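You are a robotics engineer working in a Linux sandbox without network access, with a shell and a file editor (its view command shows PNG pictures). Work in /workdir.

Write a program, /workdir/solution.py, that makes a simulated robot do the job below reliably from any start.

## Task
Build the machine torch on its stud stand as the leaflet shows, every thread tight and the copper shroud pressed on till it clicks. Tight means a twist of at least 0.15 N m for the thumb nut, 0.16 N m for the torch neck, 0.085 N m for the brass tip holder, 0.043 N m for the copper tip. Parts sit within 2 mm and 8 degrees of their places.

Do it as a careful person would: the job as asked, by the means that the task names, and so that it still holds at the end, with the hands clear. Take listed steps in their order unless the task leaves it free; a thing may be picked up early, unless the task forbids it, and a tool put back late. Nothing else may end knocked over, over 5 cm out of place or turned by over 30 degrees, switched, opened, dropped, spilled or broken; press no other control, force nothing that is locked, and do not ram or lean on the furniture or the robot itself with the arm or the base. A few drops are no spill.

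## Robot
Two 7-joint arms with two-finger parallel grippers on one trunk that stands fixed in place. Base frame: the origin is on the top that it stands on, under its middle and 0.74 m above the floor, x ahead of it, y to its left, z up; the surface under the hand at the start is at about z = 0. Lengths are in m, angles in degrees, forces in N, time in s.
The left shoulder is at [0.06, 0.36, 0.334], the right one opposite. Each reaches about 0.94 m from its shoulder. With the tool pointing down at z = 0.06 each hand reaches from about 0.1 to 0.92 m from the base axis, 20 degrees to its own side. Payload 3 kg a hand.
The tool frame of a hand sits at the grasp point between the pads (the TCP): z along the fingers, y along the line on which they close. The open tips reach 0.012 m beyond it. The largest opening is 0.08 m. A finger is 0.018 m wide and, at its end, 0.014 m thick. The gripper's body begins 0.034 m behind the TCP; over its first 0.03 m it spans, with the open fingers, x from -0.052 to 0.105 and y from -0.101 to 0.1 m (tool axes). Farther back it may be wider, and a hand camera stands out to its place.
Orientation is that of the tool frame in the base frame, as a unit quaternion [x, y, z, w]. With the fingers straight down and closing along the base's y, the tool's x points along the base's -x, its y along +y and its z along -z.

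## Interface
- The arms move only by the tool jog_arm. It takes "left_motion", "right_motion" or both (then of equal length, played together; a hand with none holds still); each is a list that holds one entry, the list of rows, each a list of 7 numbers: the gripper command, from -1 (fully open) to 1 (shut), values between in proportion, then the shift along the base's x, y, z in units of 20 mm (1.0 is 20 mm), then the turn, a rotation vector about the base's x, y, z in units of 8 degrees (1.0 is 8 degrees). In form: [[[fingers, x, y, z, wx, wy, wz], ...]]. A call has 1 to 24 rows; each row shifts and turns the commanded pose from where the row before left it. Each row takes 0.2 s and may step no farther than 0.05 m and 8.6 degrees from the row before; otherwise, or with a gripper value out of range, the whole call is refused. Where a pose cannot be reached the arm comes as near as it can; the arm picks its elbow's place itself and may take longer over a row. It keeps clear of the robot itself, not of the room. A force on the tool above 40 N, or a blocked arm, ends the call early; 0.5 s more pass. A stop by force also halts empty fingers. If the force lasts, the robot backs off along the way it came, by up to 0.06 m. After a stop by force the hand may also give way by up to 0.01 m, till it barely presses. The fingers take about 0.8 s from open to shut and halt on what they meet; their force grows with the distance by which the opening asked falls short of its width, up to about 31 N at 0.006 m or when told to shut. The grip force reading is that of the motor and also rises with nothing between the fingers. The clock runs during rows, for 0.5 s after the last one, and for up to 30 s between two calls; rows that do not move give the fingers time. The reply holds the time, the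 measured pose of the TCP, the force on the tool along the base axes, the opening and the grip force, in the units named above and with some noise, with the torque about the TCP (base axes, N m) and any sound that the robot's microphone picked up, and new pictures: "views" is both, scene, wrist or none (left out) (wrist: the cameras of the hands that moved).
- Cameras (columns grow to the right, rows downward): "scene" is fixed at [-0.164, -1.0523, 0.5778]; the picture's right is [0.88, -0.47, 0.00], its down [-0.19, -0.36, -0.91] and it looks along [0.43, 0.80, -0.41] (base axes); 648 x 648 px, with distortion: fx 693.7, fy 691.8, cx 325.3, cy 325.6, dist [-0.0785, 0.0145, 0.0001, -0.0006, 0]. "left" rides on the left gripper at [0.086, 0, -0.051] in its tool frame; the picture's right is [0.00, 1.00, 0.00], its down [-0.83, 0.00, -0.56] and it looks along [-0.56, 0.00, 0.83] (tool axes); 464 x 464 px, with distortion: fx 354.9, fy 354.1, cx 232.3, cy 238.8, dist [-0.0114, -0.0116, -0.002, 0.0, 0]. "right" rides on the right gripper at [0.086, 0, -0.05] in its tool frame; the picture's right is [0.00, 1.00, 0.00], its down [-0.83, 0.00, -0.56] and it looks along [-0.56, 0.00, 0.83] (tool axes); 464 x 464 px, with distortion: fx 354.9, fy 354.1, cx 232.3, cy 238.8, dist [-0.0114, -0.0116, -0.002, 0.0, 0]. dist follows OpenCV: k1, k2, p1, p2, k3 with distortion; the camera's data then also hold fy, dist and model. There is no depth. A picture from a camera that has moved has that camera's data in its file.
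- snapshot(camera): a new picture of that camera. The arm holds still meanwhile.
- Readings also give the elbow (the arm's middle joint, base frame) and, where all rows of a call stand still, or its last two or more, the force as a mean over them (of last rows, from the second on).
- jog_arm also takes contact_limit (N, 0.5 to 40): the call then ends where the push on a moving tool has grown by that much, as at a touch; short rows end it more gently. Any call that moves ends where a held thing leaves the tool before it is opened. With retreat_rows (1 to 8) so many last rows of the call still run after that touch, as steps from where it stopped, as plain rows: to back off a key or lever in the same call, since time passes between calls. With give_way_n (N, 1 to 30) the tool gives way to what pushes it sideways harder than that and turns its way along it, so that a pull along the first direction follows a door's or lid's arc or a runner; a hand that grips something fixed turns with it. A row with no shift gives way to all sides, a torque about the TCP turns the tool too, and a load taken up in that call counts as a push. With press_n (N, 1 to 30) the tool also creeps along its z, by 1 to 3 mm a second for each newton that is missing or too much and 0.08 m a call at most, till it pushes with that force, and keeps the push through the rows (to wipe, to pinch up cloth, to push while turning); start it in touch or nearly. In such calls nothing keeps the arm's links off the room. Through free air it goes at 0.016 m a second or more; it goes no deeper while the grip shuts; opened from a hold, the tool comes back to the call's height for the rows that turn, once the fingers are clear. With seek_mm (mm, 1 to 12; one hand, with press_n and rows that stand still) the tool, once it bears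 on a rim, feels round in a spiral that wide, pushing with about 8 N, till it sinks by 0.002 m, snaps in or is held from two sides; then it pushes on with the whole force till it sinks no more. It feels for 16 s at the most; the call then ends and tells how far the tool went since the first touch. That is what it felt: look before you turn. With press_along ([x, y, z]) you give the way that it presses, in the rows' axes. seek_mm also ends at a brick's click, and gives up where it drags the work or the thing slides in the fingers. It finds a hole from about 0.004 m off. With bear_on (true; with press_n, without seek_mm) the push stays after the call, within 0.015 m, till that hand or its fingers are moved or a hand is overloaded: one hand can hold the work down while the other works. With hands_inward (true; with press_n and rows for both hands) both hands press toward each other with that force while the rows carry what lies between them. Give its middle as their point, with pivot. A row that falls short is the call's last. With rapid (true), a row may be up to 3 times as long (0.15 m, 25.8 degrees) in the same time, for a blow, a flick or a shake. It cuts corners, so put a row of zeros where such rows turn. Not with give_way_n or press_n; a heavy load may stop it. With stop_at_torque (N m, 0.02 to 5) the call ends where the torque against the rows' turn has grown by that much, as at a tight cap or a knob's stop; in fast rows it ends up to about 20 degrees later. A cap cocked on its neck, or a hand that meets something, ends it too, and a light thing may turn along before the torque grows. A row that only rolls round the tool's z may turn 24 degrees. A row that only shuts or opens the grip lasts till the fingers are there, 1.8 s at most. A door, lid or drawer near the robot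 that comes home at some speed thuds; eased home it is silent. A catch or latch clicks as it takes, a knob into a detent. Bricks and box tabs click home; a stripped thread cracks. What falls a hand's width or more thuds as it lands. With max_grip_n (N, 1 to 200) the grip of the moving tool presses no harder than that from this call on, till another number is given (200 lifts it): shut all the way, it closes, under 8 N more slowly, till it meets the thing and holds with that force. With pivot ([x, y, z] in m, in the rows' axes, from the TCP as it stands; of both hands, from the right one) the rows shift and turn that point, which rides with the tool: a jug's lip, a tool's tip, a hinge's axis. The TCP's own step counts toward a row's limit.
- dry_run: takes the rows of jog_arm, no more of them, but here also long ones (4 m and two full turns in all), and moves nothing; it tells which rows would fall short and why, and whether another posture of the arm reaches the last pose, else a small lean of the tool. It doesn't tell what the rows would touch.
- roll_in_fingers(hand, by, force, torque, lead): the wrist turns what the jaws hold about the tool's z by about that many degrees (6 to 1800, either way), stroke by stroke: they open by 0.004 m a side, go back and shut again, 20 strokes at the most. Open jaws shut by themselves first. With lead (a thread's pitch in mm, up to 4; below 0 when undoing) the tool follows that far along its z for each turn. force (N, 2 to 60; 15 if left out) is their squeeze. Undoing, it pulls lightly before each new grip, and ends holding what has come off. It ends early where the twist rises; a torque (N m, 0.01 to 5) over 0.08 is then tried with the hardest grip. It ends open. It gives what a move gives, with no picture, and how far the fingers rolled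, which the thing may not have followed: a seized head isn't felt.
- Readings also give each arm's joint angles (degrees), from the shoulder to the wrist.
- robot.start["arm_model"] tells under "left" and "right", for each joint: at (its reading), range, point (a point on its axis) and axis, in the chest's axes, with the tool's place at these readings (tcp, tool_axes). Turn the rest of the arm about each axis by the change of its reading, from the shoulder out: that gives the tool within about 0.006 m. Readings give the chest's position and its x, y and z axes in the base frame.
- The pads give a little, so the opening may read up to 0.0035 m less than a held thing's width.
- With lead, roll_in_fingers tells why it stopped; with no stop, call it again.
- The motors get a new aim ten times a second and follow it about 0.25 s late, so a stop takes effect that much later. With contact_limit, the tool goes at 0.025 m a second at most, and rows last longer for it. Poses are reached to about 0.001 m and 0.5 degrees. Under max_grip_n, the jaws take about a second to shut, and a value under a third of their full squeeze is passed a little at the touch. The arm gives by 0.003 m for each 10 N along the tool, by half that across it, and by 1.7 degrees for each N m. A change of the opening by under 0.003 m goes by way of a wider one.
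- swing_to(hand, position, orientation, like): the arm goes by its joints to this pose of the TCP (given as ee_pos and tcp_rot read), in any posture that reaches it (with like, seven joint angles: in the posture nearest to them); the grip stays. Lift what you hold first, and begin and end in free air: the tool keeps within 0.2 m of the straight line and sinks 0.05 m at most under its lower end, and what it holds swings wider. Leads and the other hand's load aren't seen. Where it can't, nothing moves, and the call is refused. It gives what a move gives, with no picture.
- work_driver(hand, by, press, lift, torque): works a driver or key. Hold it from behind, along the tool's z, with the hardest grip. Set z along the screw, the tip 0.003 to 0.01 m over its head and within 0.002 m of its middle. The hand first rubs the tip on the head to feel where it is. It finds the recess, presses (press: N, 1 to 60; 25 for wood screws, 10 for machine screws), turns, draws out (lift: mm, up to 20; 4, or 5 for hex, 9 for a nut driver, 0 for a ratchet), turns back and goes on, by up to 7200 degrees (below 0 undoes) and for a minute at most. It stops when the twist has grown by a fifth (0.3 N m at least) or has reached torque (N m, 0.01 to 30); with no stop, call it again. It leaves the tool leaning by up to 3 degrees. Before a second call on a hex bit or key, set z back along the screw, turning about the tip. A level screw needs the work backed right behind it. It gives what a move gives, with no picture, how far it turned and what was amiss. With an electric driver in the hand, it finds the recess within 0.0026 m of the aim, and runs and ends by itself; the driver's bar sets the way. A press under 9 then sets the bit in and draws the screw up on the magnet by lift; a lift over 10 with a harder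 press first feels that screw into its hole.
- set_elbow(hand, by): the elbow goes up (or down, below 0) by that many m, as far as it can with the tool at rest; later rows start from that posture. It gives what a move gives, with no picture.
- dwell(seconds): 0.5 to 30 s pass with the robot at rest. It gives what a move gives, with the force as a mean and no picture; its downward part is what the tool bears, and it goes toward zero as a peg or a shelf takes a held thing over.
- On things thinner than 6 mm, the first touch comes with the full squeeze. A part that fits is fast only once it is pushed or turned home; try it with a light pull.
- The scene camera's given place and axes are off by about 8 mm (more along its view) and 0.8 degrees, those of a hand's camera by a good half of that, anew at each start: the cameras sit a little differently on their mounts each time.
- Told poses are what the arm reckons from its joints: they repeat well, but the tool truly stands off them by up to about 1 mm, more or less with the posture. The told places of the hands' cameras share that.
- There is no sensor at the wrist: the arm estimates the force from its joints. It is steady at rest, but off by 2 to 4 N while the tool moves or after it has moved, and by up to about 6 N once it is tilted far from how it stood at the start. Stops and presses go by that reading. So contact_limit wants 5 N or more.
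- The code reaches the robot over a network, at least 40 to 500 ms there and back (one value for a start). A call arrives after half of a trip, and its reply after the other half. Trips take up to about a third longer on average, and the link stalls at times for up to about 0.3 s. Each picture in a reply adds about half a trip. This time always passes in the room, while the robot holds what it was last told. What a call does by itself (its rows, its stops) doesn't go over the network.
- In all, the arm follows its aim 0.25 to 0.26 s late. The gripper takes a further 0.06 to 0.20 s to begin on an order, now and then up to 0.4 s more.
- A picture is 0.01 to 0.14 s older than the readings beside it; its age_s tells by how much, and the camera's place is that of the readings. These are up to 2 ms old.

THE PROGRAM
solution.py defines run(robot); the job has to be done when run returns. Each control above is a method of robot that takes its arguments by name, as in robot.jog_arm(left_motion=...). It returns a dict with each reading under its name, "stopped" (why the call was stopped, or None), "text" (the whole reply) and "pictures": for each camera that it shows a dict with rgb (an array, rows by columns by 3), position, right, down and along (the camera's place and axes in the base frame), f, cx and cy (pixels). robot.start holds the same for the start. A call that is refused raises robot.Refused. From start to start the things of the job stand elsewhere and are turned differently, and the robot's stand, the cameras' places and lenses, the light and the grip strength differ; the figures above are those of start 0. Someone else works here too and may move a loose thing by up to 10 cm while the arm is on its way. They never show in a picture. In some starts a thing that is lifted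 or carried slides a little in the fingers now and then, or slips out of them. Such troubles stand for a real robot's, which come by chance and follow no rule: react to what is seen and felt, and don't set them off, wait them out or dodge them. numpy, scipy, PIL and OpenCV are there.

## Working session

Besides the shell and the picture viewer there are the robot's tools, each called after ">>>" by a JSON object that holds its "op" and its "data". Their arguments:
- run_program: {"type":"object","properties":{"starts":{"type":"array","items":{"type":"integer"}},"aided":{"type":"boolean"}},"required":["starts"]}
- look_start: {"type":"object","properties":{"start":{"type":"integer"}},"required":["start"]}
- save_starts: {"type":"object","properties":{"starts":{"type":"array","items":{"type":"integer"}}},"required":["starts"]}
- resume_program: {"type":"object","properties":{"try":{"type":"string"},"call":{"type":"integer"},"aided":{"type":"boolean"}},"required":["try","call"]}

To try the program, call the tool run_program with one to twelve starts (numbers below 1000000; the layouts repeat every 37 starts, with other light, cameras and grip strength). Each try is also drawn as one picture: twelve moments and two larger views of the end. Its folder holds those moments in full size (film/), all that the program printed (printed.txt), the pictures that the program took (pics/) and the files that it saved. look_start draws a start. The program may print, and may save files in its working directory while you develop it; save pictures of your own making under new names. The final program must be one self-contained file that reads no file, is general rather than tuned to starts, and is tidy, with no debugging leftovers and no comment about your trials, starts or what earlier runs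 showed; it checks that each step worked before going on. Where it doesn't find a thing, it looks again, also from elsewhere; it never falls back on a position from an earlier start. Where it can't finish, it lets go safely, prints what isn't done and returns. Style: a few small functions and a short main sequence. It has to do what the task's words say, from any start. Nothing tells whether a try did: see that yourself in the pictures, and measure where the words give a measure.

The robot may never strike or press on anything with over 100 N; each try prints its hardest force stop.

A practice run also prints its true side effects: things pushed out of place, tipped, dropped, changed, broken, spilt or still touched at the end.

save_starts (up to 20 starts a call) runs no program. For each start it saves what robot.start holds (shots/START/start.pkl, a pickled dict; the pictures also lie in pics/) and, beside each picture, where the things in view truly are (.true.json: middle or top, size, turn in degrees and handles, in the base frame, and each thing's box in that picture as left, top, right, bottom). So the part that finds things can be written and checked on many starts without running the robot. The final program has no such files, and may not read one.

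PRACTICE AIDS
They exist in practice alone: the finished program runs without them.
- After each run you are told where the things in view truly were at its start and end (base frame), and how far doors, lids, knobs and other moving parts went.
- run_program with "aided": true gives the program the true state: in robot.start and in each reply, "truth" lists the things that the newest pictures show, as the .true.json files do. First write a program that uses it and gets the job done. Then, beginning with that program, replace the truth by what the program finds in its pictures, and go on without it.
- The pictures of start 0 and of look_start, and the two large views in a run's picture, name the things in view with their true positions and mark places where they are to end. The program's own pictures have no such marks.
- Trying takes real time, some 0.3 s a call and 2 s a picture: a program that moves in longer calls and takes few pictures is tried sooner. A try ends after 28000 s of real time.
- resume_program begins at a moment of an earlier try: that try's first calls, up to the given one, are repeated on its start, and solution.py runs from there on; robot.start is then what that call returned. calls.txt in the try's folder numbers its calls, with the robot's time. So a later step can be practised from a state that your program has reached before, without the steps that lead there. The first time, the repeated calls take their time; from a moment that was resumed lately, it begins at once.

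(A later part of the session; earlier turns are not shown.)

```bash
cd /workdir; ls; ls src dev; wc -l src/*; cat /tmp/t.py
```

```text
dev
known
known_fake
known_new
known_old
mk.sh
pics
runs
shots
solution.py
src
src_old1
src_old2
src_old3
src_old4
src_old5
src_old6
src_old7
start0
dev:
at.py
cmp.py
cols.py
cons.py
cover.py
crops.py
data.py
dbg.py
dbg2.py
dims.py
dims2.py
e1.py
e2.py
e3.py
e4.py
e5.py
e6.py
e7.py
e8.py
e9.py
ed.py
f.sh
fake.py
fk.sh
harness.py
inhand.py
lg.sh
lib0.py
load.py
lowrate.py
main.py
mont.py
nutc.py
nutf.py
nutset.py
nuttest.py
nuttest2.py
off.py
parts.py
refus.py
replay.py
sh.py
tf.sh
tfind.py
tm.py
truth.py
viz.py
why.py
x.py

src:
a_geom.py
b_shapes.py
c_vision.py
d_arm.py
e_eyes.py
f_plan.py
g_work.py
h_build.py
    94 src/a_geom.py
   254 src/b_shapes.py
   441 src/c_vision.py
   438 src/d_arm.py
   201 src/e_eyes.py
   348 src/f_plan.py
   349 src/g_work.py
   276 src/h_build.py
  2401 total
import sys; sys.argv=['x']
exec(open('/workdir/dev/why.py').read())
def state(run,n):
    old=restore(None,run,n)[0]; old.robot=FakeRobot(old); return old
def show(cell,t):
    t0=time.process_time(); P=pushes(cell,t); print('pushes',len(P),np.round(P[:4],2).tolist(),round(time.process_time()-t0,1))
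    p=plan_shove(cell,t); print(p and (p[0].side,p[1].round(),p[2][:3,3].round(3),p[2][:3,2].round(2),p[2][:3,0].round(2),p[3].round(3)),round(time.process_time()-t0,1))
    if p:
        u=replace(t,T=shifted(t.T,p[3]-RAKE_GAP*unit(p[3]))); cell.things=[u if o is t else o for o in cell.things]; print(' then pick',plan_pick(cell,u,None,[u]) is not None)
for sgn in (1,-1):
    cell=state('031_start145',1039)
    neck=[t for t in cell.things if t.kind=='torch neck'][0]
    ax=sgn*heading(-91); neck.T=frame(np.array([0.4604,-0.2265,0.0138])-ax*0.042,ax,UP)
    show(cell,neck)
print([ (t.kind,np.round(t.middle,3).tolist(),np.round(t.box,3).tolist()) for t in cell.things if t.kind in('leaflet',)])
cell=state('031_start121',1218); tip=[t for t in cell.things if t.kind=='copper tip'][0]; show(cell,tip)
cell=state('031_start121',94); tip=[t for t in cell.things if t.kind=='copper tip'][0]; show(cell,tip)
cell=state('031_start138',95); t=min(cell.loose,key=lambda t:np.linalg.norm(t.middle-[.149,.278,0])); show(cell,t)
```

```bash
cd /workdir; cat src/f_plan*
```

```text
# ------------------------------------------------------------------ planning

DOWN = np.diag([-1.0, 1, -1])   # the axes of a tool that points down
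STANDOFF = 0.075                # from here a hand goes straight to a part
RAKE, RAKE_GAP = "torch neck", 0.005   # the part that draws others out of corners, and how far behind them it begins
HOLD = np.dtype([("T", float, (4, 4)), ("width", float), ("pitch", float), ("cost", float)])   # T: the tool in the part's frame


def opening_for(kind):
    return SHAPES[kind].width + 9 * MM


def backed(tools, by):
    return tools @ pose([0, 0, -by])


def tilt_of(tools):
    return np.degrees(np.arccos(np.clip(-tools[..., 2, 2], -1, 1)))


def band_holds(shape, band, scant):
    """The ways to hold a part by one of its solids; if scant, also those by the very tips of the fingers."""
    step = MM * (1 if scant else max(1, round((band.z1 - band.z0) / MM / 8)))
    asides = [0, -14, 14, -30, 30] if band.a else range(-8, 9, 2) if scant else [0, -5, 5] if band.r0 < 6 * MM else [0, -4, 4]
    heights = np.arange(band.z0 - (3 + 4 * scant) * MM, band.z1 + (4 + 4 * scant) * MM, step)
    pitch, x, z = grid(np.arange(-170, 181, 10), np.array(asides) * MM, heights).T
    T = backed(pose(np.column_stack([x, 0 * x, z]), turn(Y, pitch) @ DOWN), 4 * MM)
    line = np.arange(band.z0 + 0.25 * MM, band.z1, 0.5 * MM)
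    on_pad = (line[:, None] * UP + (np.clip(x, -band.a, band.a)[:, None] * X - T[:, :3, 3])[:, None]) @ T[:, :3, :3]
    inside = np.minimum(9 * MM - np.abs(on_pad[..., 0]), 10 * MM - np.abs(on_pad[..., 2] - 2 * MM))
    touch = np.clip(inside / (3 * MM), 0, 1)
    length = touch.sum(1) / 2   # mm of the band that lie well on the pads
    lever = np.hypot(touch @ line / np.maximum(touch.sum(1), 1) - shape.height / 2, x * (band.a > 0))
    width = 2 * (band.b + band.r0)
    cost = np.maximum(0, 12 - length) / 6 + lever / 0.04 + 2 * (1 - width / shape.width) + np.abs(x) * 100 * (band.a == 0)
    hand = gripper_balls(width)
    T = pose(R=turn(UP, 90 * (band.a < shape.solids[0].a))) @ T   # a spigot on a plate is taken lengthwise
    P = apply(T, hand[:, :3])
    margins = np.where(hand[:, 3] > 0.01, 4 * MM, -0.5 * MM)
    clear = (shape.distance(P) - hand[:, 3] > margins).all(1) & (length > (1 if scant else 3.5))
    for wider in (solid for solid in shape.solids if solid.b + solid.r0 > band.b + band.r0 + MM):
        clear &= (wider.distance(P) - hand[:, 3]).min(1) > 1.5 * MM
    return np.array(list(zip(T, [width] * len(T), pitch, cost)), HOLD)[clear]


@lru_cache(maxsize=None)
def holds(kind, scant=False):
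    shape = SHAPES[kind]
    bands = [s for s in shape.solids if s.r0 == s.r1 > 4 * MM and s.x == 0 and (scant or s.a == shape.solids[0].a)]
    return np.sort(np.concatenate([band_holds(shape, band, scant) for band in bands]), order="cost")


def symmetries(kind):
    """The turns about its middle that leave a part as it is."""
    shape = SHAPES[kind]
    yaws = turn(UP, np.arange(0, 360, 180 if kind in PLATES else 15 if shape.round else 60))
    R = np.concatenate([yaws, yaws @ turn(X, 180)]) if kind in TWO_ENDED else yaws
    return pose(shape.middle, R) @ pose(-shape.middle)


def hand_room(cell, tools, opening, skip):
    """What speaks against the open hand going to each of the tool poses; infinite where it has no room."""
    cost = np.zeros(len(tools))
    for back, least, weight in ((0, 0.4, 0.1), (7, 1, 0.25), (18, 1.5, 0.1), (35, 2, 0.05), (55, 2, 0.05)):
        left = np.flatnonzero(np.isfinite(cost))
        if len(left):
            gap = cell.hand_gap(backed(tools[left], back * MM), opening, skip, 6 * MM) / MM
            cost[left] += np.where(gap < least + (cell.mishaps % 3 == 2), np.inf, weight * (6 - gap))
    return cost


def reachable(cell, arms, tools, starts, costs, opening, skip, most=4000):
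    """Those tool poses that have room and are in reach, the best first: (cost, index, arm, posture at its start)."""
    order = np.argsort(costs)[:min(np.isfinite(costs).sum(), most)]
    pool = []
    for some in np.split(order, [n for n in (100, 300, 700, *range(1500, most, 1250)) if n < len(order)]):
        room = hand_room(cell, tools[some], opening, skip)
        ceiling = costs[some].max(initial=0) + 3
        some, room = some[np.isfinite(room)], room[np.isfinite(room)]
        for arm in arms if len(some) else ():
            index, Q, effort = arm.ways_in(tools[some], starts[some], opening)
            effort = effort + 2 * cell.whim(2)[cell.arms.index(arm)]
            pool += zip(costs[some[index]] + room[index] + effort, some[index], [arm] * len(Q), Q)
        pool.sort(key=lambda way: way[0])
        while pool and pool[0][0] < ceiling:
            yield pool.pop(0)
    yield from pool


def awkwardness(tools):
    """What speaks against setting a part down with the tool at these slants."""
    tilt = tilt_of(tools)
    return np.where(tilt > 100, np.inf, np.minimum(tilt / 12, 2 + tilt / 90))


def placing_holds(cell, kind, options, seats, skip):
    """Those holds by which the part can be set down on one of the seats, with that in their cost."""
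    tools = (seats[::1 + len(seats) // 13, None] @ options["T"]).reshape(-1, 4, 4)
    cost = awkwardness(tools)
    cost[cost < np.inf] += hand_room(cell, tools[cost < np.inf], opening_for(kind), skip)
    options = options.copy()
    options["cost"] += cost.reshape(-1, max(len(options), 1)).min(0, initial=np.inf)
    return np.sort(options[np.isfinite(options["cost"])], order="cost")


def taking_holds(cell, kind, seats, skip=()):
    """The best few holds of each pitch for a hand that takes the part over to set it on one of the seats."""
    options = placing_holds(cell, kind, holds(kind)[tilt_of(seats[0] @ holds(kind)["T"]) < 35], seats, skip)
    rank = np.array([(options["pitch"][:i] == pitch).sum() for i, pitch in enumerate(options["pitch"])])
    return options[np.argsort(rank + 0.1 * options["cost"])[:40]]


def clear_height(cell, seat, kind):
    """How far above the seat a part is clear of the things round it."""
    near = [thing for thing in cell.things if thing.distance(seat[None, :3, 3], 0.2)[0] < SHAPES[kind].radius + 0.05]
    bottom = Thing(kind, seat).box[0][2]
    return max([0] + [thing.box[1][2] - bottom for thing in near if thing.kind in PARTS + FIXTURES]) + 0.022


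def lookout(tools, height):
    """Where a tool waits, over its place, so that its camera sees the place."""
    return shifted(tools, height * UP - 0.05 * np.sin(np.radians(tilt_of(tools)))[..., None] ** 2 * tools[..., :3, 2])


def ways_to_put(arm, load, seats, skip=(), count=5, short=0.0):
    """Ways to bring a part that is held like the load to the seats, or that much short of them: (first posture, seat)."""
    tools = shifted(seats @ inv(load.T), short * UP)
    starts = lookout(tools, clear_height(arm.cell, seats[0], load.kind) - 5 * short)
    ways = reachable(arm.cell, [arm], tools, starts, awkwardness(tools) + arm.cell.whim(len(tools)), opening_for(load.kind), skip)
    return [(posture, seats[k]) for _, k, _, posture in islice(ways, count)]


def hands_gap(giver, giver_opening, takers, taker_opening):
    """The gap between one hand and another, for each pose of the other."""
    a, b = (gripper_balls(opening).astype(np.float32) for opening in (giver_opening, taker_opening))
    return ball_gap(apply((inv(giver) @ takers).astype(np.float32), b[:, :3]), b[:, 3], a[:, :3], a[:, 3])


def partners(kind, giver, options):
    """Those holds (with T in the part's frame) by which one hand can take the part from another, and their turns."""
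    opening, S = opening_for(kind), symmetries(kind)
    turns, index = np.repeat(S, len(options), 0), np.tile(np.arange(len(options)), len(S))
    takers = options[index]
    for giver_back, taker_back in ((0, 0), (0, 10), (10, 0), (0, 25), (25, 0), (0, 50)):
        gap = hands_gap(backed(giver, giver_back * MM), opening, backed(turns @ takers["T"], taker_back * MM), opening)
        takers["cost"] += np.maximum(0, 6 * MM - gap) * 100
        takers, turns = takers[gap > 1.5 * MM], turns[gap > 1.5 * MM]
        if not len(takers):
            break
    order = np.argsort(takers["cost"])
    return takers[order], turns[order]


def plan_pick(cell, thing, seats, skip, scant=False):
    """The best way to take up the part, for the seats if any: (cost, arm, posture, the part's pose turned to suit, hold)."""
    kind, poses = thing.kind, thing.T @ symmetries(thing.kind)
    options = holds(kind, scant)
    options = options[(tilt_of(poses[:, None] @ options["T"]) < 50).any(0)]
    direct, takers = options, options[:0]
    if seats is not None:
        direct, takers = placing_holds(cell, kind, options, seats, skip), taking_holds(cell, kind, seats, skip)
        options["cost"] += takers["cost"].min(initial=np.inf) + 6
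        options = np.concatenate([direct, options])

    @lru_cache(maxsize=None)
    def sequel(arm, h):
        """What speaks against the rest of the way, with that arm and hold."""
        if h >= len(direct):
            return 0 if len(partners(kind, options["T"][h], takers)[0]) else np.inf
        if seats is None:
            return 0
        ways = ways_to_put(arm, Thing(kind, inv(options["T"][h])), seats, skip, 1)
        return arm.strain(ways[0][0]) if ways else np.inf

    tools = (poses[:, None] @ options["T"]).reshape(-1, 4, 4)
    costs = np.tile(options["cost"], len(poses)) + (tilt_of(tools) / 30) ** 2 + cell.whim(len(tools))
    costs[(tilt_of(tools) > 50) | (apply(tools, [[-0.009, 0, 0.012], [0.009, 0, 0.012]])[..., 2].min(1) < 0)] = np.inf
    starts, most, best = backed(tools, STANDOFF), 80000 if scant else 4000, None
    for cost, k, arm, posture in reachable(cell, cell.arms, tools, starts, costs, opening_for(kind), skip, most):
        s, h = divmod(k, len(options))
        if cost + sequel(arm, h) < (best[0] if best else np.inf):
            best = cost + sequel(arm, h), arm, posture, poses[s], options[h]
        if best and best[0] < cost + 0.8 or sequel.cache_info().currsize > (40 if best else 100):
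            break
    return best


def meetings(giver, between, count=150):
    """Poses of the giving tool, all over the space between the arms, with the taking tool at between from it."""
    rng, toward = np.random.default_rng(0), unit(giver.other.foot - giver.foot)
    spread = angle(UP, between[:3, 2])
    points = rng.uniform([0.24, -0.14, 0.16], [0.42, 0.14, 0.34], (count, 3))
    normal = unit(np.cross(UP, between[:3, 2]) + 1e-6 * X)
    own = np.column_stack([np.cross(normal, UP), normal, UP])
    R = (turn(UP, rng.uniform(-50, 50, count)) @ turn(toward, rng.uniform(-25, 25, count))
         @ turn(np.cross(toward, UP), spread * rng.uniform(0.4, 0.9, count)) @ frame(0 * UP, -UP, -toward)[:3, :3] @ own.T)
    return pose(points, R)


def plan_handover(giver, seats):
    """Ways for the other hand to take the load, the best first: (postures of giver and taker, the load turned, hold)."""
    cell, taker, kind = giver.cell, giver.other, giver.load.kind
    options, turns = partners(kind, inv(giver.load.T), taking_holds(cell, kind, seats))
    ways = []
    for hold, load in list(zip(options, giver.load.T @ turns))[:12]:
        between = load @ hold["T"]
        tools = meetings(giver, between, 60)
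        index, QA = giver.chain.postures(tools)
        if not len(QA):
            continue
        (away, keep), resting = giver.follow(QA, backed(tools[index], 0.06), 2), taker.rest(tools[0, :3, 3])
        keep &= (giver.margin(QA, resting) > 0) & (giver.margin(away[:, -1], resting) > -0.005)
        index, QA = index[keep], QA[keep]
        for i, QB, effort in zip(*taker.ways_in(tools @ between, backed(tools @ between, STANDOFF), opening_for(kind))):
            for qa in QA[index == i]:
                cost = hold["cost"] + effort + giver.effort(qa[None])[0] + tools[i, 2, 3] * 6 + tilt_of(tools[i] @ between) / 40
                ways.append((cost, qa, QB, load, hold))
        if len(ways) > 100:
            break
    for _, qa, qb, load, hold in sorted(ways, key=lambda way: way[0])[:60]:
        if taker.margin(qb, qa)[0] > 0:
            yield qa, qb, load, hold


def in_the_way(cell, thing, margin):
    """The loose parts that come nearer than the margin to the thing on its way up."""
    P = apply(thing.T, thing.shape.skin) + np.array([3, 7, 13, 22, 35])[:, None, None] * MM * UP
    return [other for other in cell.loose if other is not thing and other.distance(P).min() < margin]


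def plan_rakes(cell, thing):
    """Strokes by which the torch neck draws the part away from the robot, the best first: (the neck's seats, shift)."""
    spot, corners = thing.middle * [1, 1, 0], apply(thing.T, thing.shape.corners)
    top, others, plans = corners[:, 2].max(), [other for other in cell.things if other is not thing], []
    outward = max(range(0, 360, 5), key=lambda bearing: cell.elbow_room(spot + 0.02 * heading(bearing)))
    for aside, length, lean, toward in grid(np.arange(-75, 76, 15), [0.02, 0.03, 0.045, 0.06, 0.08], [25, 35], [-35, 0, 35]):
        way, R = heading(outward + aside), turn(heading(outward + toward + 90), lean)
        body = np.vstack([SHAPES[RAKE].corners, SHAPES[RAKE].skin[::3]]) @ R.T
        start = spot - 8 * MM * R[:, 2] * [1, 1, 0] + (3 * MM - body[:, 2].min()) * UP
        front = ((start + body)[start[2] + body[:, 2] < top + 2 * MM] @ way).max()
        start, shift = start + ((corners @ way).min() - RAKE_GAP - front) * way, (length + RAKE_GAP) * way
        swept = start + body + np.array([0.03 * UP, 0 * UP, shift / 2, shift])[:, None]
        path = spot + 8 * MM * UP + np.linspace(0, length + max(0, top - thing.shape.width), 5)[:, None] * way   # it may fall over
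        room = min(other.distance(path).min() for other in others) - thing.shape.width / 2
        gain = cell.freedom(spot + length * way) - cell.freedom(spot)
        if gain > 0.7 and room > 0.002 and cell.distance(swept, [thing]).min() > 2.5 * MM:
            cost = length * 25 - gain + max(0, 0.025 - room) * 150 + abs(toward) / 100
            plans.append((cost, pose(start, R) @ symmetries(RAKE), shift))
    return [plans[k][1:] for k in np.argsort([plan[0] for plan in plans] + cell.whim(len(plans)) / 2)[:60]]


def can_stroke(arm, posture, tool, shift):
    """Whether the arm gets from the posture straight to the tool pose and on by the shift."""
    down, reached = arm.follow(posture, tool[None])
    along, drawn = arm.follow(down[:, -1], shifted(tool, shift)[None])
    trail = np.vstack([down[0], along[0]])
    return reached[0] and drawn[0] and arm.robot_gap(trail, 0.03, arm.other.rest(tool[:3, 3])).min() > GUARD + 5 * MM


def way_to_rake(arm, load, rakes):
    """The first of the strokes that the arm can make with such a load: (first posture, seat, shift), or None."""
    return next(((posture, seat, shift) for seats, shift in rakes for posture, seat in ways_to_put(arm, load, seats, count=3)
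                 if can_stroke(arm, posture, seat @ inv(load.T), shift)), None)


def room_to_pick(cell, thing, shifts):
    """For each shift of the part, the gap that an open hand from above would have; below 0 where there is no room."""
    options = holds(thing.kind)
    tools = (thing.T @ symmetries(thing.kind)[:, None] @ options["T"])
    costs = options["cost"] + tilt_of(tools) / 6 + 100 * (apply(tools, [0, 0, 0.012])[..., 2] < MM)
    tools = tools.reshape(-1, 4, 4)[np.argsort(costs.ravel(), kind="stable")[:24]]
    return np.array([cell.hand_gap(shifted(tools, shift), opening_for(thing.kind), [thing]).max() for shift in shifts])


def pushes(cell, thing):
    """The shifts that would bring the part to a freer spot, the best first: (cost, bearing, length)."""
    corners, others = apply(thing.T, thing.shape.corners), [other for other in cell.things if other is not thing]
    found = []
    for bearing, length in grid(np.arange(0, 360, 5), [0.03, 0.055, 0.08, 0.12]):
        path = corners + np.linspace(0, length, 13)[:, None, None] * heading(bearing) + 3 * MM * UP
        gaps = np.min([other.distance(path, 0.03).min(1) for other in others], axis=0)
        if gaps.min() > min(gaps[0], 0) - 2 * MM and gaps[-1] > 4 * MM:
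            freer = cell.freedom(thing.middle + length * heading(bearing)) - cell.freedom(thing.middle)
            found.append(((gaps[-1] - gaps[0]) * 200 + freer, bearing, length))
    room = room_to_pick(cell, thing, [0 * X] + [length * heading(bearing) for _, bearing, length in found]).clip(-0.03)
    gains = [gain for gain, _, _ in found] + 200 * (room[1:] - room[0])
    return sorted((length * 25 - gain, bearing, length) for gain, (_, bearing, length) in zip(gains, found) if gain > 1.2)


def push_tools(thing, bearing):
    """Poses of shut fingers, at all slants, that stand behind the part to push it along the bearing; and their costs."""
    way, corners, fingers = heading(bearing), apply(thing.T, thing.shape.corners), gripper_balls(0)[:2 * len(FINGER_BALLS)]
    bottom, top = max(corners[:, 2].min(), 0), corners[:, 2].max()
    rises = [2.5] + [14] * (top - bottom > 0.018)   # the second clears a board
    yaw, lean, pitch, aside, rise = grid(np.arange(0, 360, 45), [-25, -12, 0, 12, 25], [0, 18, 35], [-4, 0, 4], rises).T
    R = turn(heading(bearing + 90), pitch) @ turn(way, lean) @ turn(UP, bearing + yaw) @ DOWN
    P = fingers[:, :3] @ np.swapaxes(R, 1, 2)
    z = bottom + rise * MM - (P[..., 2] - fingers[:, 3]).min(1)
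    front = np.where(z[:, None] + P[..., 2] - fingers[:, 3] < top, P @ way + fingers[:, 3], -1).max(1)
    behind = ((thing.middle - corners) @ way).max() + front + RAKE_GAP
    spots = thing.middle * [1, 1, 0] + np.outer(aside * MM, heading(bearing + 90)) - np.outer(behind, way) + np.outer(z, UP)
    return pose(spots, R), front * 100 + np.abs(lean) / 25 + pitch / 25 + np.abs(aside) / 5 + rise / 14 + (yaw % 90 > 0)


def plan_shove(cell, thing):
    """A stroke by which shut fingers push the part out of a nook: (arm, first posture, tool pose, shift), or None."""
    candidates = pushes(cell, thing)
    for first in range(0, min(len(candidates), 60), 12):
        strokes = []
        for cost, bearing, length in candidates[first:first + 12]:
            tools, costs = push_tools(thing, bearing)
            shift = (length + RAKE_GAP) * heading(bearing)
            for share in (0, 0.5, 1, 0.25, 0.75):
                clear = cell.hand_gap(shifted(tools, share * shift), 0, [thing], 2 * MM) > MM if len(tools) else []
                tools, costs = tools[clear], costs[clear]
            strokes += zip(cost + costs, tools, [shift] * len(tools))
        if strokes:
            costs, tools, shifts = map(np.array, zip(*strokes))
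            ways = reachable(cell, cell.arms, tools, backed(tools, STANDOFF), costs + cell.whim(len(costs)), 0, ())
            for _, k, arm, posture in islice(ways, 100):
                if can_stroke(arm, posture, tools[k], shifts[k]):
                    return arm, posture, tools[k], shifts[k]
    return None


def free_seats(cell, thing, bottom):
    """For a few spots on the table or a board, well clear of everything, the poses of the part with its bottom there."""
    radius = np.linalg.norm((apply(thing.T, thing.shape.corners) - thing.middle)[:, :2], axis=1).max()
    ys = [other.T[1, 3] for other in cell.things]
    xs, ys = np.arange(0.08, 0.58, 0.004), np.arange(min(ys + [-0.44]), max(ys + [0.44]), 0.004)
    points = grid(xs, ys, np.array([6, 16, 24, 36, 50]) * MM).reshape(len(xs), len(ys), 5, 3)
    filled = cell.distance(points, [thing], 0.004) < 0.002
    on_board = filled[..., 0] & (cell.distance(points[..., 0, :], [t for t in cell.things if "board" not in t.kind]) < -0.002)
    room = np.array([cv2.distanceTransform(np.pad(mask & ~filled[..., 1:].any(-1), 1).astype(np.uint8), cv2.DIST_L2, 5)[1:-1, 1:-1]
                     for mask in (~filled[..., 0], on_board)]) * 0.004 - radius
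    level = points[..., 0, :] * [1, 1, 0]
    cost = np.linalg.norm(level - thing.middle, axis=-1) * 3 + np.maximum(0, 0.035 - room) * 150
    for point, reach, weight in [(cell.built[0].T[:3, 3], 0.14 + radius, 100)] + [(arm.foot, 0.3, 30) for arm in cell.arms]:
        cost += np.maximum(0, reach - np.linalg.norm(level - point, axis=-1)) * weight
    cost += np.maximum(0, level[..., 0] - 0.44) * 50 + np.maximum(0, 0.25 - level[..., 0]) * 15
    cost += np.where(room < 4 * MM, np.inf, 0) + cell.whim(cost.size).reshape(cost.shape)
    for _ in range(6):
        floor, i, j = np.unravel_index(cost.argmin(), cost.shape)
        if np.isfinite(cost[floor, i, j]):
            spot = level[i, j] + (floor * 12 * MM - bottom) * UP
            yield pose(spot, turn(UP, np.arange(0, 360, 30))) @ shifted(thing.T, -thing.middle * [1, 1, 0])
        cost[:, np.linalg.norm(level - level[i, j], axis=-1) < 0.06] = np.inf
```

```bash
cd /workdir; cat src/g_work.py
```

```text
# ------------------------------------------------------------------ handling

STILL = [[1, 0, 0, 0, 0, 0, 0]] * 2   # rows in which a hand that holds something stands still
FIRM = 31                             # N


@dataclass
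class Place:
    """Where a part is to go: its seats, how far above them it begins to go on and ends, and the thing under them."""
    seats: np.ndarray
    entry: float
    base: Thing


def squeeze(kind):
    return FIRM if kind in PLATES + LONG_PARTS else 16 if kind == "insulator ring" else 25


def close_in(arm, tool):
    """Takes the open fingers the last bit of their way, and eases off if their tips touch down a little early."""
    arm.reach(backed(tool, 0.012), contact_limit=10)
    arm.slide(tool, contact_limit=8)
    short = (tool - arm.T)[:3, 3] @ tool[:3, 2]
    if apart(arm.T, tool)[0] > 3.5 * MM:
        raise Mishap(f"the {arm.side} hand is held up")
    if short > 1.5 * MM:
        arm.slide(backed(tool, short + 0.3 * MM))


def home_in(arm, thing, hold, others):
    """From the standoff, measures the part on the way in. Gives the tool pose for the hold."""
    level = angle(thing.axis, UP) % 90 < 0.1 or angle(thing.axis, UP) % 90 > 89.9
    spread = (1.5, 1.5, 1) + (0.001 if level else 1.5,) * 2 + (3,)
    known = replace(thing)
    arm.reach(backed(thing.T @ hold, STANDOFF))
    views = look_across(arm)
    for back in (STANDOFF, 0.03):
        if back < STANDOFF:
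            arm.reach(backed(thing.T @ hold, back))
        views.append(look(arm))
        seen = track(known, views, spread, others)
        note('   home_in', round(seen.score, 2), round(rate(seen, views[-1:], others, TRUST), 2), ((seen.middle - known.middle) * 1000).round(1), turn_of(seen.T[:3, :3] @ known.T[:3, :3].T).round(1), off_truth(arm.cell, seen))
        if not in_sight(seen, views[-1], others):
            raise Mishap(f"the {thing.kind} is not where it was")
        thing.T = grounded(seen)
    return thing.T @ hold


def grip(arm, thing, width):
    """Shuts the fingers on the part, which is the arm's load from then on."""
    arm.set_fingers(0, max_grip_n=squeeze(thing.kind))
    if not width - 3.5 * MM < arm.gap < width + 2.5 * MM:
        arm.set_fingers(opening_for(thing.kind))
        raise Mishap(f"the fingers did not shut on the {thing.kind}")
    arm.load, arm.held, arm.up = Thing(thing.kind, inv(arm.T) @ thing.T), arm.gap, arm.T[2, :3]
    arm.load.T[1, 3] -= arm.load.middle[1]


def check_grip(arm, view, pushed=False):
    """Measures how the load sits in the fingers. It slides up or down; that it has turned needs a push or clear signs."""
    known, pads = arm.carried[0], arm.T @ pose([0, 0, 6 * MM])
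    ups = [arm.T[2, :3]] + [arm.up] * (angle(arm.up, arm.T[2, :3]) > 20)
    slides = [(0.05 + 3 * abs(x), 0.5, 0.05 + 3 * abs(z)) for x, _, z in ups]
    slides += [tuple(np.max(slides, 0))] * (len(ups) > 1)
    yaw, others = 0.001 if known.shape.round else 0.5, arm.cell.around(known)
    slid = max((track(known, [view], (*slide, 0.05, 0.1, yaw), others, pads) for slide in slides), key=lambda seen: seen.score)
    turned = track(known, [view], (*np.add(slides[-1], [0.5, 0, 0.5]), 0.5, 8, yaw), others, pads)
    seen = turned if turned.score > slid.score * (1.15 if pushed else 1.4) else slid
    note('   check_grip', round(slid.score, 2), round(turned.score, 2), ((slid.middle - known.middle) @ pads[:3, :3] * 1000).round(1), ((turned.middle - known.middle) @ pads[:3, :3] * 1000).round(1), (turn_of(turned.T[:3, :3] @ known.T[:3, :3].T) @ pads[:3, :3]).round(1)[1], 'TURNED' * (seen is turned), off_truth(arm.cell, seen))
    if not in_sight(seen, view, others):
        raise Mishap(f"the {known.kind} has shifted in the fingers")
    if seen is slid and np.abs((seen.middle - known.middle) @ pads[:3, [0, 2]]).max() < 1.5 * MM:
        seen = fit(known, [view], (0.03, 0.4, 0.03, 0.05, 0.1, yaw), others, pads)
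    arm.load.T, arm.up = inv(arm.T) @ seen.T, ups[0]


def lift(arm):
    """Raises the load till it is clear of what it stood on or between."""
    cell, held = arm.cell, arm.carried[0]
    rises = np.arange(0.015, 0.13, 0.005)
    gaps = cell.distance(apply(held.T, held.shape.skin) + rises[:, None, None] * UP).min(1)
    arm.slide(shifted(arm.T, rises[np.argmax(gaps > 0.012)] * UP), speed=0.4)
    arm.back_off(0.03)
    view = look(arm)
    check_grip(arm, view)
    arm.load.T = inv(arm.T) @ right_way_round(arm.carried[0], [view], cell.around(arm.carried[0]), doubt=1.3).T


def let_go(arm):
    """Opens the fingers and draws the hand back. Gives the part that it held."""
    thing, arm.load = arm.carried[0], None
    arm.set_fingers(opening_for(thing.kind))
    arm.back_off(0.015, speed=0.3)
    arm.back_off(0.045)
    return thing


def pick(cell, thing, plan):
    _, arm, posture, thing.T, hold = plan
    note('PICK', thing.kind, arm.side, round(plan[0], 1), hold["pitch"], (hold["T"][:3, 3] * 1000).round(1), round(float(tilt_of(thing.T @ hold["T"]))))
    arm.other.make_room(thing.middle)
    arm.set_fingers(opening_for(thing.kind))
    if not arm.travel(posture):
        raise Mishap(f"the hand finds no way to the {thing.kind}")
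    tools = home_in(arm, thing, hold["T"], cell.around(thing)) @ pose(np.outer([0, -1, 1, -2, 2], Y) * MM)
    close_in(arm, tools[cell.hand_gap(tools, arm.gap, [thing], 2.5 * MM).argmax()])   # a little off centre, in a tight spot
    grip(arm, thing, hold["width"])
    cell.things.remove(thing)
    lift(arm)
    return arm


def hand_over(giver, seats):
    """Passes the load to the other hand, which takes it so that it can go on the seats."""
    taker, kind = giver.other, giver.load.kind
    taker.set_fingers(opening_for(kind))
    for giver_q, taker_q, giver.load.T, hold in islice(plan_handover(giver, seats), 6):
        note('HANDOVER', giver_q.round(), taker_q.round(), hold["pitch"], (hold["T"][:3, 3] * 1000).round(1))
        taker.make_room(giver.chain.forward(giver_q)[0][0, :3, 3])
        if giver.travel(giver_q) and taker.travel(taker_q):
            break
    else:
        raise Mishap(f"the hands find no way to pass the {kind} on")
    check_grip(giver, look(giver))
    thing = giver.carried[0]
    close_in(taker, home_in(taker, thing, hold["T"], []))
    grip(taker, thing, hold["width"])
    let_go(giver)
    taker.back_off(0.03)
    giver.make_room(seats[0, :3, 3])
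    check_grip(taker, look(taker))
    return taker


def as_seen(cell, base, views):
    """The small move that takes a thing from where it is known to be to where these views show it."""
    found = track(base, views, (1.2, 1.2, 0.8, 0.001, 0.001, 0.001 if base.shape.round else 0.5), cell.around(base))
    note('   as seen', len(views), round(found.score, 2), ((found.middle - base.middle) * 1000).round(1), turn_of(found.T[:3, :3] @ base.T[:3, :3].T).round(2))
    return found.T @ inv(base.T) if found.score > FAINT / 2 else pose()


def aim(arm, place, seat):
    """Brings the load over the seat, measuring both by the camera. Gives the seat as this hand sees it."""
    cell, kind = arm.cell, arm.load.kind
    high = clear_height(cell, seat, kind)
    arm.slide(lookout(seat @ inv(arm.load.T), high))
    views = look_across(arm)
    for heights in ([high, place.entry + 0.006], [place.entry + 0.003]):
        views.append(look(arm))
        check_grip(arm, views[-1])
        seen = as_seen(cell, place.base, views) @ seat
        tool = seen @ inv(arm.load.T)
        if cell.hand_gap(np.array([tool, backed(tool, 0.06)]), arm.gap).min() < -5 * MM:
            raise Mishap(f"the hand has no room for the {kind} as it sits in the fingers")
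        for height in heights:
            (arm.slide if height == high else arm.reach)(shifted(tool, height * UP))
    return seen


def sink(arm, seat, force):
    """Lowers the load to the seat, slowly at the end, till it meets something."""
    for height, speed in ((5 * MM, 0.08), (-2.5 * MM, 0.035)):
        drop = arm.carried[0].T[2, 3] - seat[2, 3] - height
        if drop > MM and arm.slide(shifted(arm.aim, -drop * UP), speed, contact_limit=force)["stopped"]:
            break


def lower(arm, seat, entry):
    """Lowers the load into or over what it goes on; if it meets a rim, feels for the hole. Tells whether it is down."""
    def height():
        return 0 if arm.cell.clicked else arm.carried[0].T[2, 3] - seat[2, 3]

    enough, arm.cell.clicked = np.clip(entry / 2, 1.7 * MM, 3.2 * MM), False
    sink(arm, seat, 6)
    note('   lower', round(height() * 1000, 1), 'of', round(entry * 1000, 1), ((arm.carried[0].T[:2, 3] - seat[:2, 3]) * 1000).round(1))
    if height() > enough and "out of reach" in arm.cell.readings["text"]:
        raise Mishap(f"the {arm.side} arm does not reach down to the {arm.load.kind}'s place")
    for _ in range(2):
        if height() > enough:
            arm.jog(STILL, press_n=8, seek_mm=3, press_along=[0, 0, -1])
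            check_grip(arm, look(arm), pushed=True)
            note('   sought', round(height() * 1000, 1), ((arm.carried[0].T[:2, 3] - seat[:2, 3]) * 1000).round(1))
            if angle(arm.carried[0].axis, seat[:3, 2]) > 6 and not arm.cell.clicked:
                return False
        if enough < height() < entry - 3 * MM:
            sink(arm, seat, 12)
            note('   lower', round(height() * 1000, 1))
    return height() < enough


def put(arm, place):
    """Brings the load onto its place, by way of the other hand if need be. Gives the arm that holds it, and the seat."""
    def ways():
        return ways_to_put(arm, arm.load, place.seats) or ways_to_put(arm, arm.load, place.seats, short=2 * MM)

    if not ways():
        arm = hand_over(arm, place.seats)
    arm.other.make_room(place.seats[0, :3, 3])
    seat = next((seat for posture, seat in ways() if arm.travel(posture)), None)
    if seat is None:
        raise Mishap(f"the hand finds no way to set the {arm.load.kind} down")
    note('PUT', arm.load.kind, arm.side, arm.q.round())
    for _ in range(3):
        seen = aim(arm, place, seat)
        if lower(arm, seen, place.entry):
            return arm, seen
        rise = clear_height(arm.cell, seat, arm.load.kind) + seat[2, 3] - arm.carried[0].T[2, 3]
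        arm.slide(shifted(arm.T, rise * UP), speed=0.3)
    raise Mishap(f"the {arm.load.kind} does not go on")


def blockers(cell, thing, seats):
    """The loose parts that keep this one from going to the seats, and else a plan to pick it."""
    found = in_the_way(cell, thing, -MM) + ([] if seats is None else in_the_way(cell, Thing(thing.kind, seats[0]), 4 * MM))
    found = [other for other in found if other is not thing]
    plan = None if found else plan_pick(cell, thing, seats, [thing])
    if found or plan:
        return found, plan
    places = np.array([thing.middle] + ([] if seats is None else [seats[0, :3, 3]]))
    near = sorted((other for other in cell.loose if other is not thing),
                  key=lambda other: other.distance(places, 0.2).min() - other.box[1][2] / 2)
    count = next((n for n in (1, 2, 4) if plan_pick(cell, thing, seats, [thing] + near[:n])), 0)
    return near[:count][::-1], None


def stroke(arm, thing, tool, shift):
    """Comes down behind the part, pushes it along and rises again."""
    arm.reach(shifted(tool, 0.03 * unit(arm.T[:3, 3] - tool[:3, 3])), contact_limit=12)
    arm.reach(tool, speed=0.1, contact_limit=10)
    thing.T = shifted(thing.T, shift - RAKE_GAP * unit(shift))
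    arm.slide(shifted(arm.aim, shift), speed=0.1, contact_limit=12)
    arm.slide(shifted(arm.aim, -2 * MM * unit(shift)))
    arm.slide(shifted(arm.aim, 0.05 * UP), speed=0.3)


def shove(cell, thing):
    """Pushes a part out of a nook with shut fingers. Tells whether it could."""
    plan = plan_shove(cell, thing)
    if plan is None:
        return False
    arm, posture, tool, shift = plan
    note('RAKE', 'shove', thing.kind, arm.side, (shift * 1000).round(), tool[:3, 0].round(2))
    arm.other.make_room(thing.middle)
    arm.set_fingers(0, max_grip_n=10)
    if not arm.travel(posture):
        raise Mishap(f"the hand finds no way behind the {thing.kind}")
    stroke(arm, thing, tool, shift)
    return True


def rake(cell, thing, waiting):
    """Draws a part away from the robot's base, where no hand can go, with the torch neck. Tells whether it could."""
    neck = next((other for other in cell.loose if other.kind == RAKE and other not in (*waiting, thing)), None)
    rakes, ideal = plan_rakes(cell, thing) if neck else [], Thing(RAKE, inv(pose([0, 0, 0.066], DOWN)))
    seats = next((stroke[0] for stroke in rakes if any(way_to_rake(arm, ideal, [stroke]) for arm in cell.arms)), None)
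    if seats is None:
        return False
    arm = fetch(cell, neck, seats, (*waiting, thing))
    way = way_to_rake(arm, arm.load, rakes)
    if way is None:
        arm = hand_over(arm, seats)
        way = way_to_rake(arm, arm.load, rakes)
    arm.other.make_room(thing.middle)
    if way is None or not arm.travel(way[0]):
        raise Mishap(f"the hand finds no way behind the {thing.kind}")
    _, seat, shift = way
    note('RAKE', thing.kind, arm.side, arm.q.round(), (shift * 1000).round(), round(angle(seat[:3, 2], UP)), round(float(tilt_of(arm.T))))
    check_grip(arm, look(arm))
    stroke(arm, thing, seat @ inv(arm.load.T), shift)
    check_grip(arm, look(arm), pushed=True)
    put_away(arm)
    return True


def dislodge(cell, thing, waiting):
    """Moves a part that cannot be taken up as it should be to a better spot. Gives it as it lies then."""
    plan = plan_pick(cell, thing, None, [thing])
    if not plan and cell.elbow_room(thing.middle) < 0.15 and rake(cell, thing, waiting):
        return thing
    plan = plan or plan_pick(cell, thing, None, [thing], scant=True)
    if plan:
        return put_away(pick(cell, thing, plan))
    if shove(cell, thing) or rake(cell, thing, waiting):
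        return thing
    raise Mishap(f"the hands have no room for the {thing.kind}")


def fetch(cell, thing, seats=None, waiting=()):
    """Takes the part up for the seats, after setting aside what is in its way. Gives the arm that holds it."""
    for _ in range(6):
        inspect(cell, thing)
        found, plan = blockers(cell, thing, seats)
        if plan:
            return pick(cell, thing, plan)
        found = [other for other in found if other not in waiting]
        note('ASIDE', (found + [thing])[0].kind, (found + [thing])[0].middle.round(3))
        if found:
            put_away(fetch(cell, found[0], None, (*waiting, thing)))
        else:
            thing = dislodge(cell, thing, waiting)
    raise Mishap(f"the {thing.kind} is shut in")


def lay_down(arm, seat):
    """Lowers the load till it bears on something. If that is well above the seat, it rises again and tells so."""
    start = arm.T
    arm.slide(shifted(seat, 0.012 * UP) @ inv(arm.load.T), speed=0.5, contact_limit=8)
    if arm.carried[0].T[2, 3] > seat[2, 3] + 0.025:
        arm.slide(start)
        return False
    sink(arm, seat, 6)
    return True


def put_away(arm):
    """Sets the load down on a free spot, level if the hand can do that. Gives it as it lies there."""
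    cell, kind = arm.cell, arm.load.kind
    hanging = Thing(kind, pose(arm.T[:3, 3], DOWN) @ arm.load.T)
    for resting in (levelled(hanging), hanging):
        tips = apply(resting.T @ inv(arm.load.T), [[-0.009, 0, 0.012], [0.009, 0, 0.012]])
        for seats in free_seats(cell, resting, min(resting.box[0][2], tips[:, 2].min() - 2 * MM)):
            arm.other.make_room(seats[0, :3, 3])
            for posture, seat in ways_to_put(arm, arm.load, seats, count=2):
                if arm.travel(posture) and lay_down(arm, seat):
                    cell.things.append(replace(let_go(arm), score=LIKELY))
                    return cell.things[-1]
    raise Mishap(f"the {arm.side} hand finds no place to lay the {kind} down")


def uncover(cell):
    """Sets aside the loose parts that lean, since they may lie on another, and looks where they were."""
    for thing in cell.loose:
        if thing in cell.things and thing.kind in PLATES + LONG_PARTS and angle(thing.axis, levelled(thing).axis) > 5:
            spot = thing.middle * [1, 1, 0]
            put_away(fetch(cell, thing))
            refresh(cell, views_round(cell, spot, 0.22, 3))


def find(cell, kind):
    """A loose part of that kind. If none is known, it is looked for: where one went missing, everywhere, under others."""
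    searches = [lambda: refresh(cell, views_round(cell, cell.last_seen, 0.3, 3))] * (cell.last_seen is not None)
    searches += [lambda: refresh(cell, survey(cell, 0.08)), lambda: uncover(cell),
                 lambda: refresh(cell, survey(cell, -0.04)), lambda: refresh(cell, survey(cell))]
    while not (found := [thing for thing in cell.loose if thing.kind == kind]):
        if not searches:
            raise Failed(f"no {kind} is in sight")
        searches.pop(0)()
    return max(found, key=lambda thing: thing.score)
```

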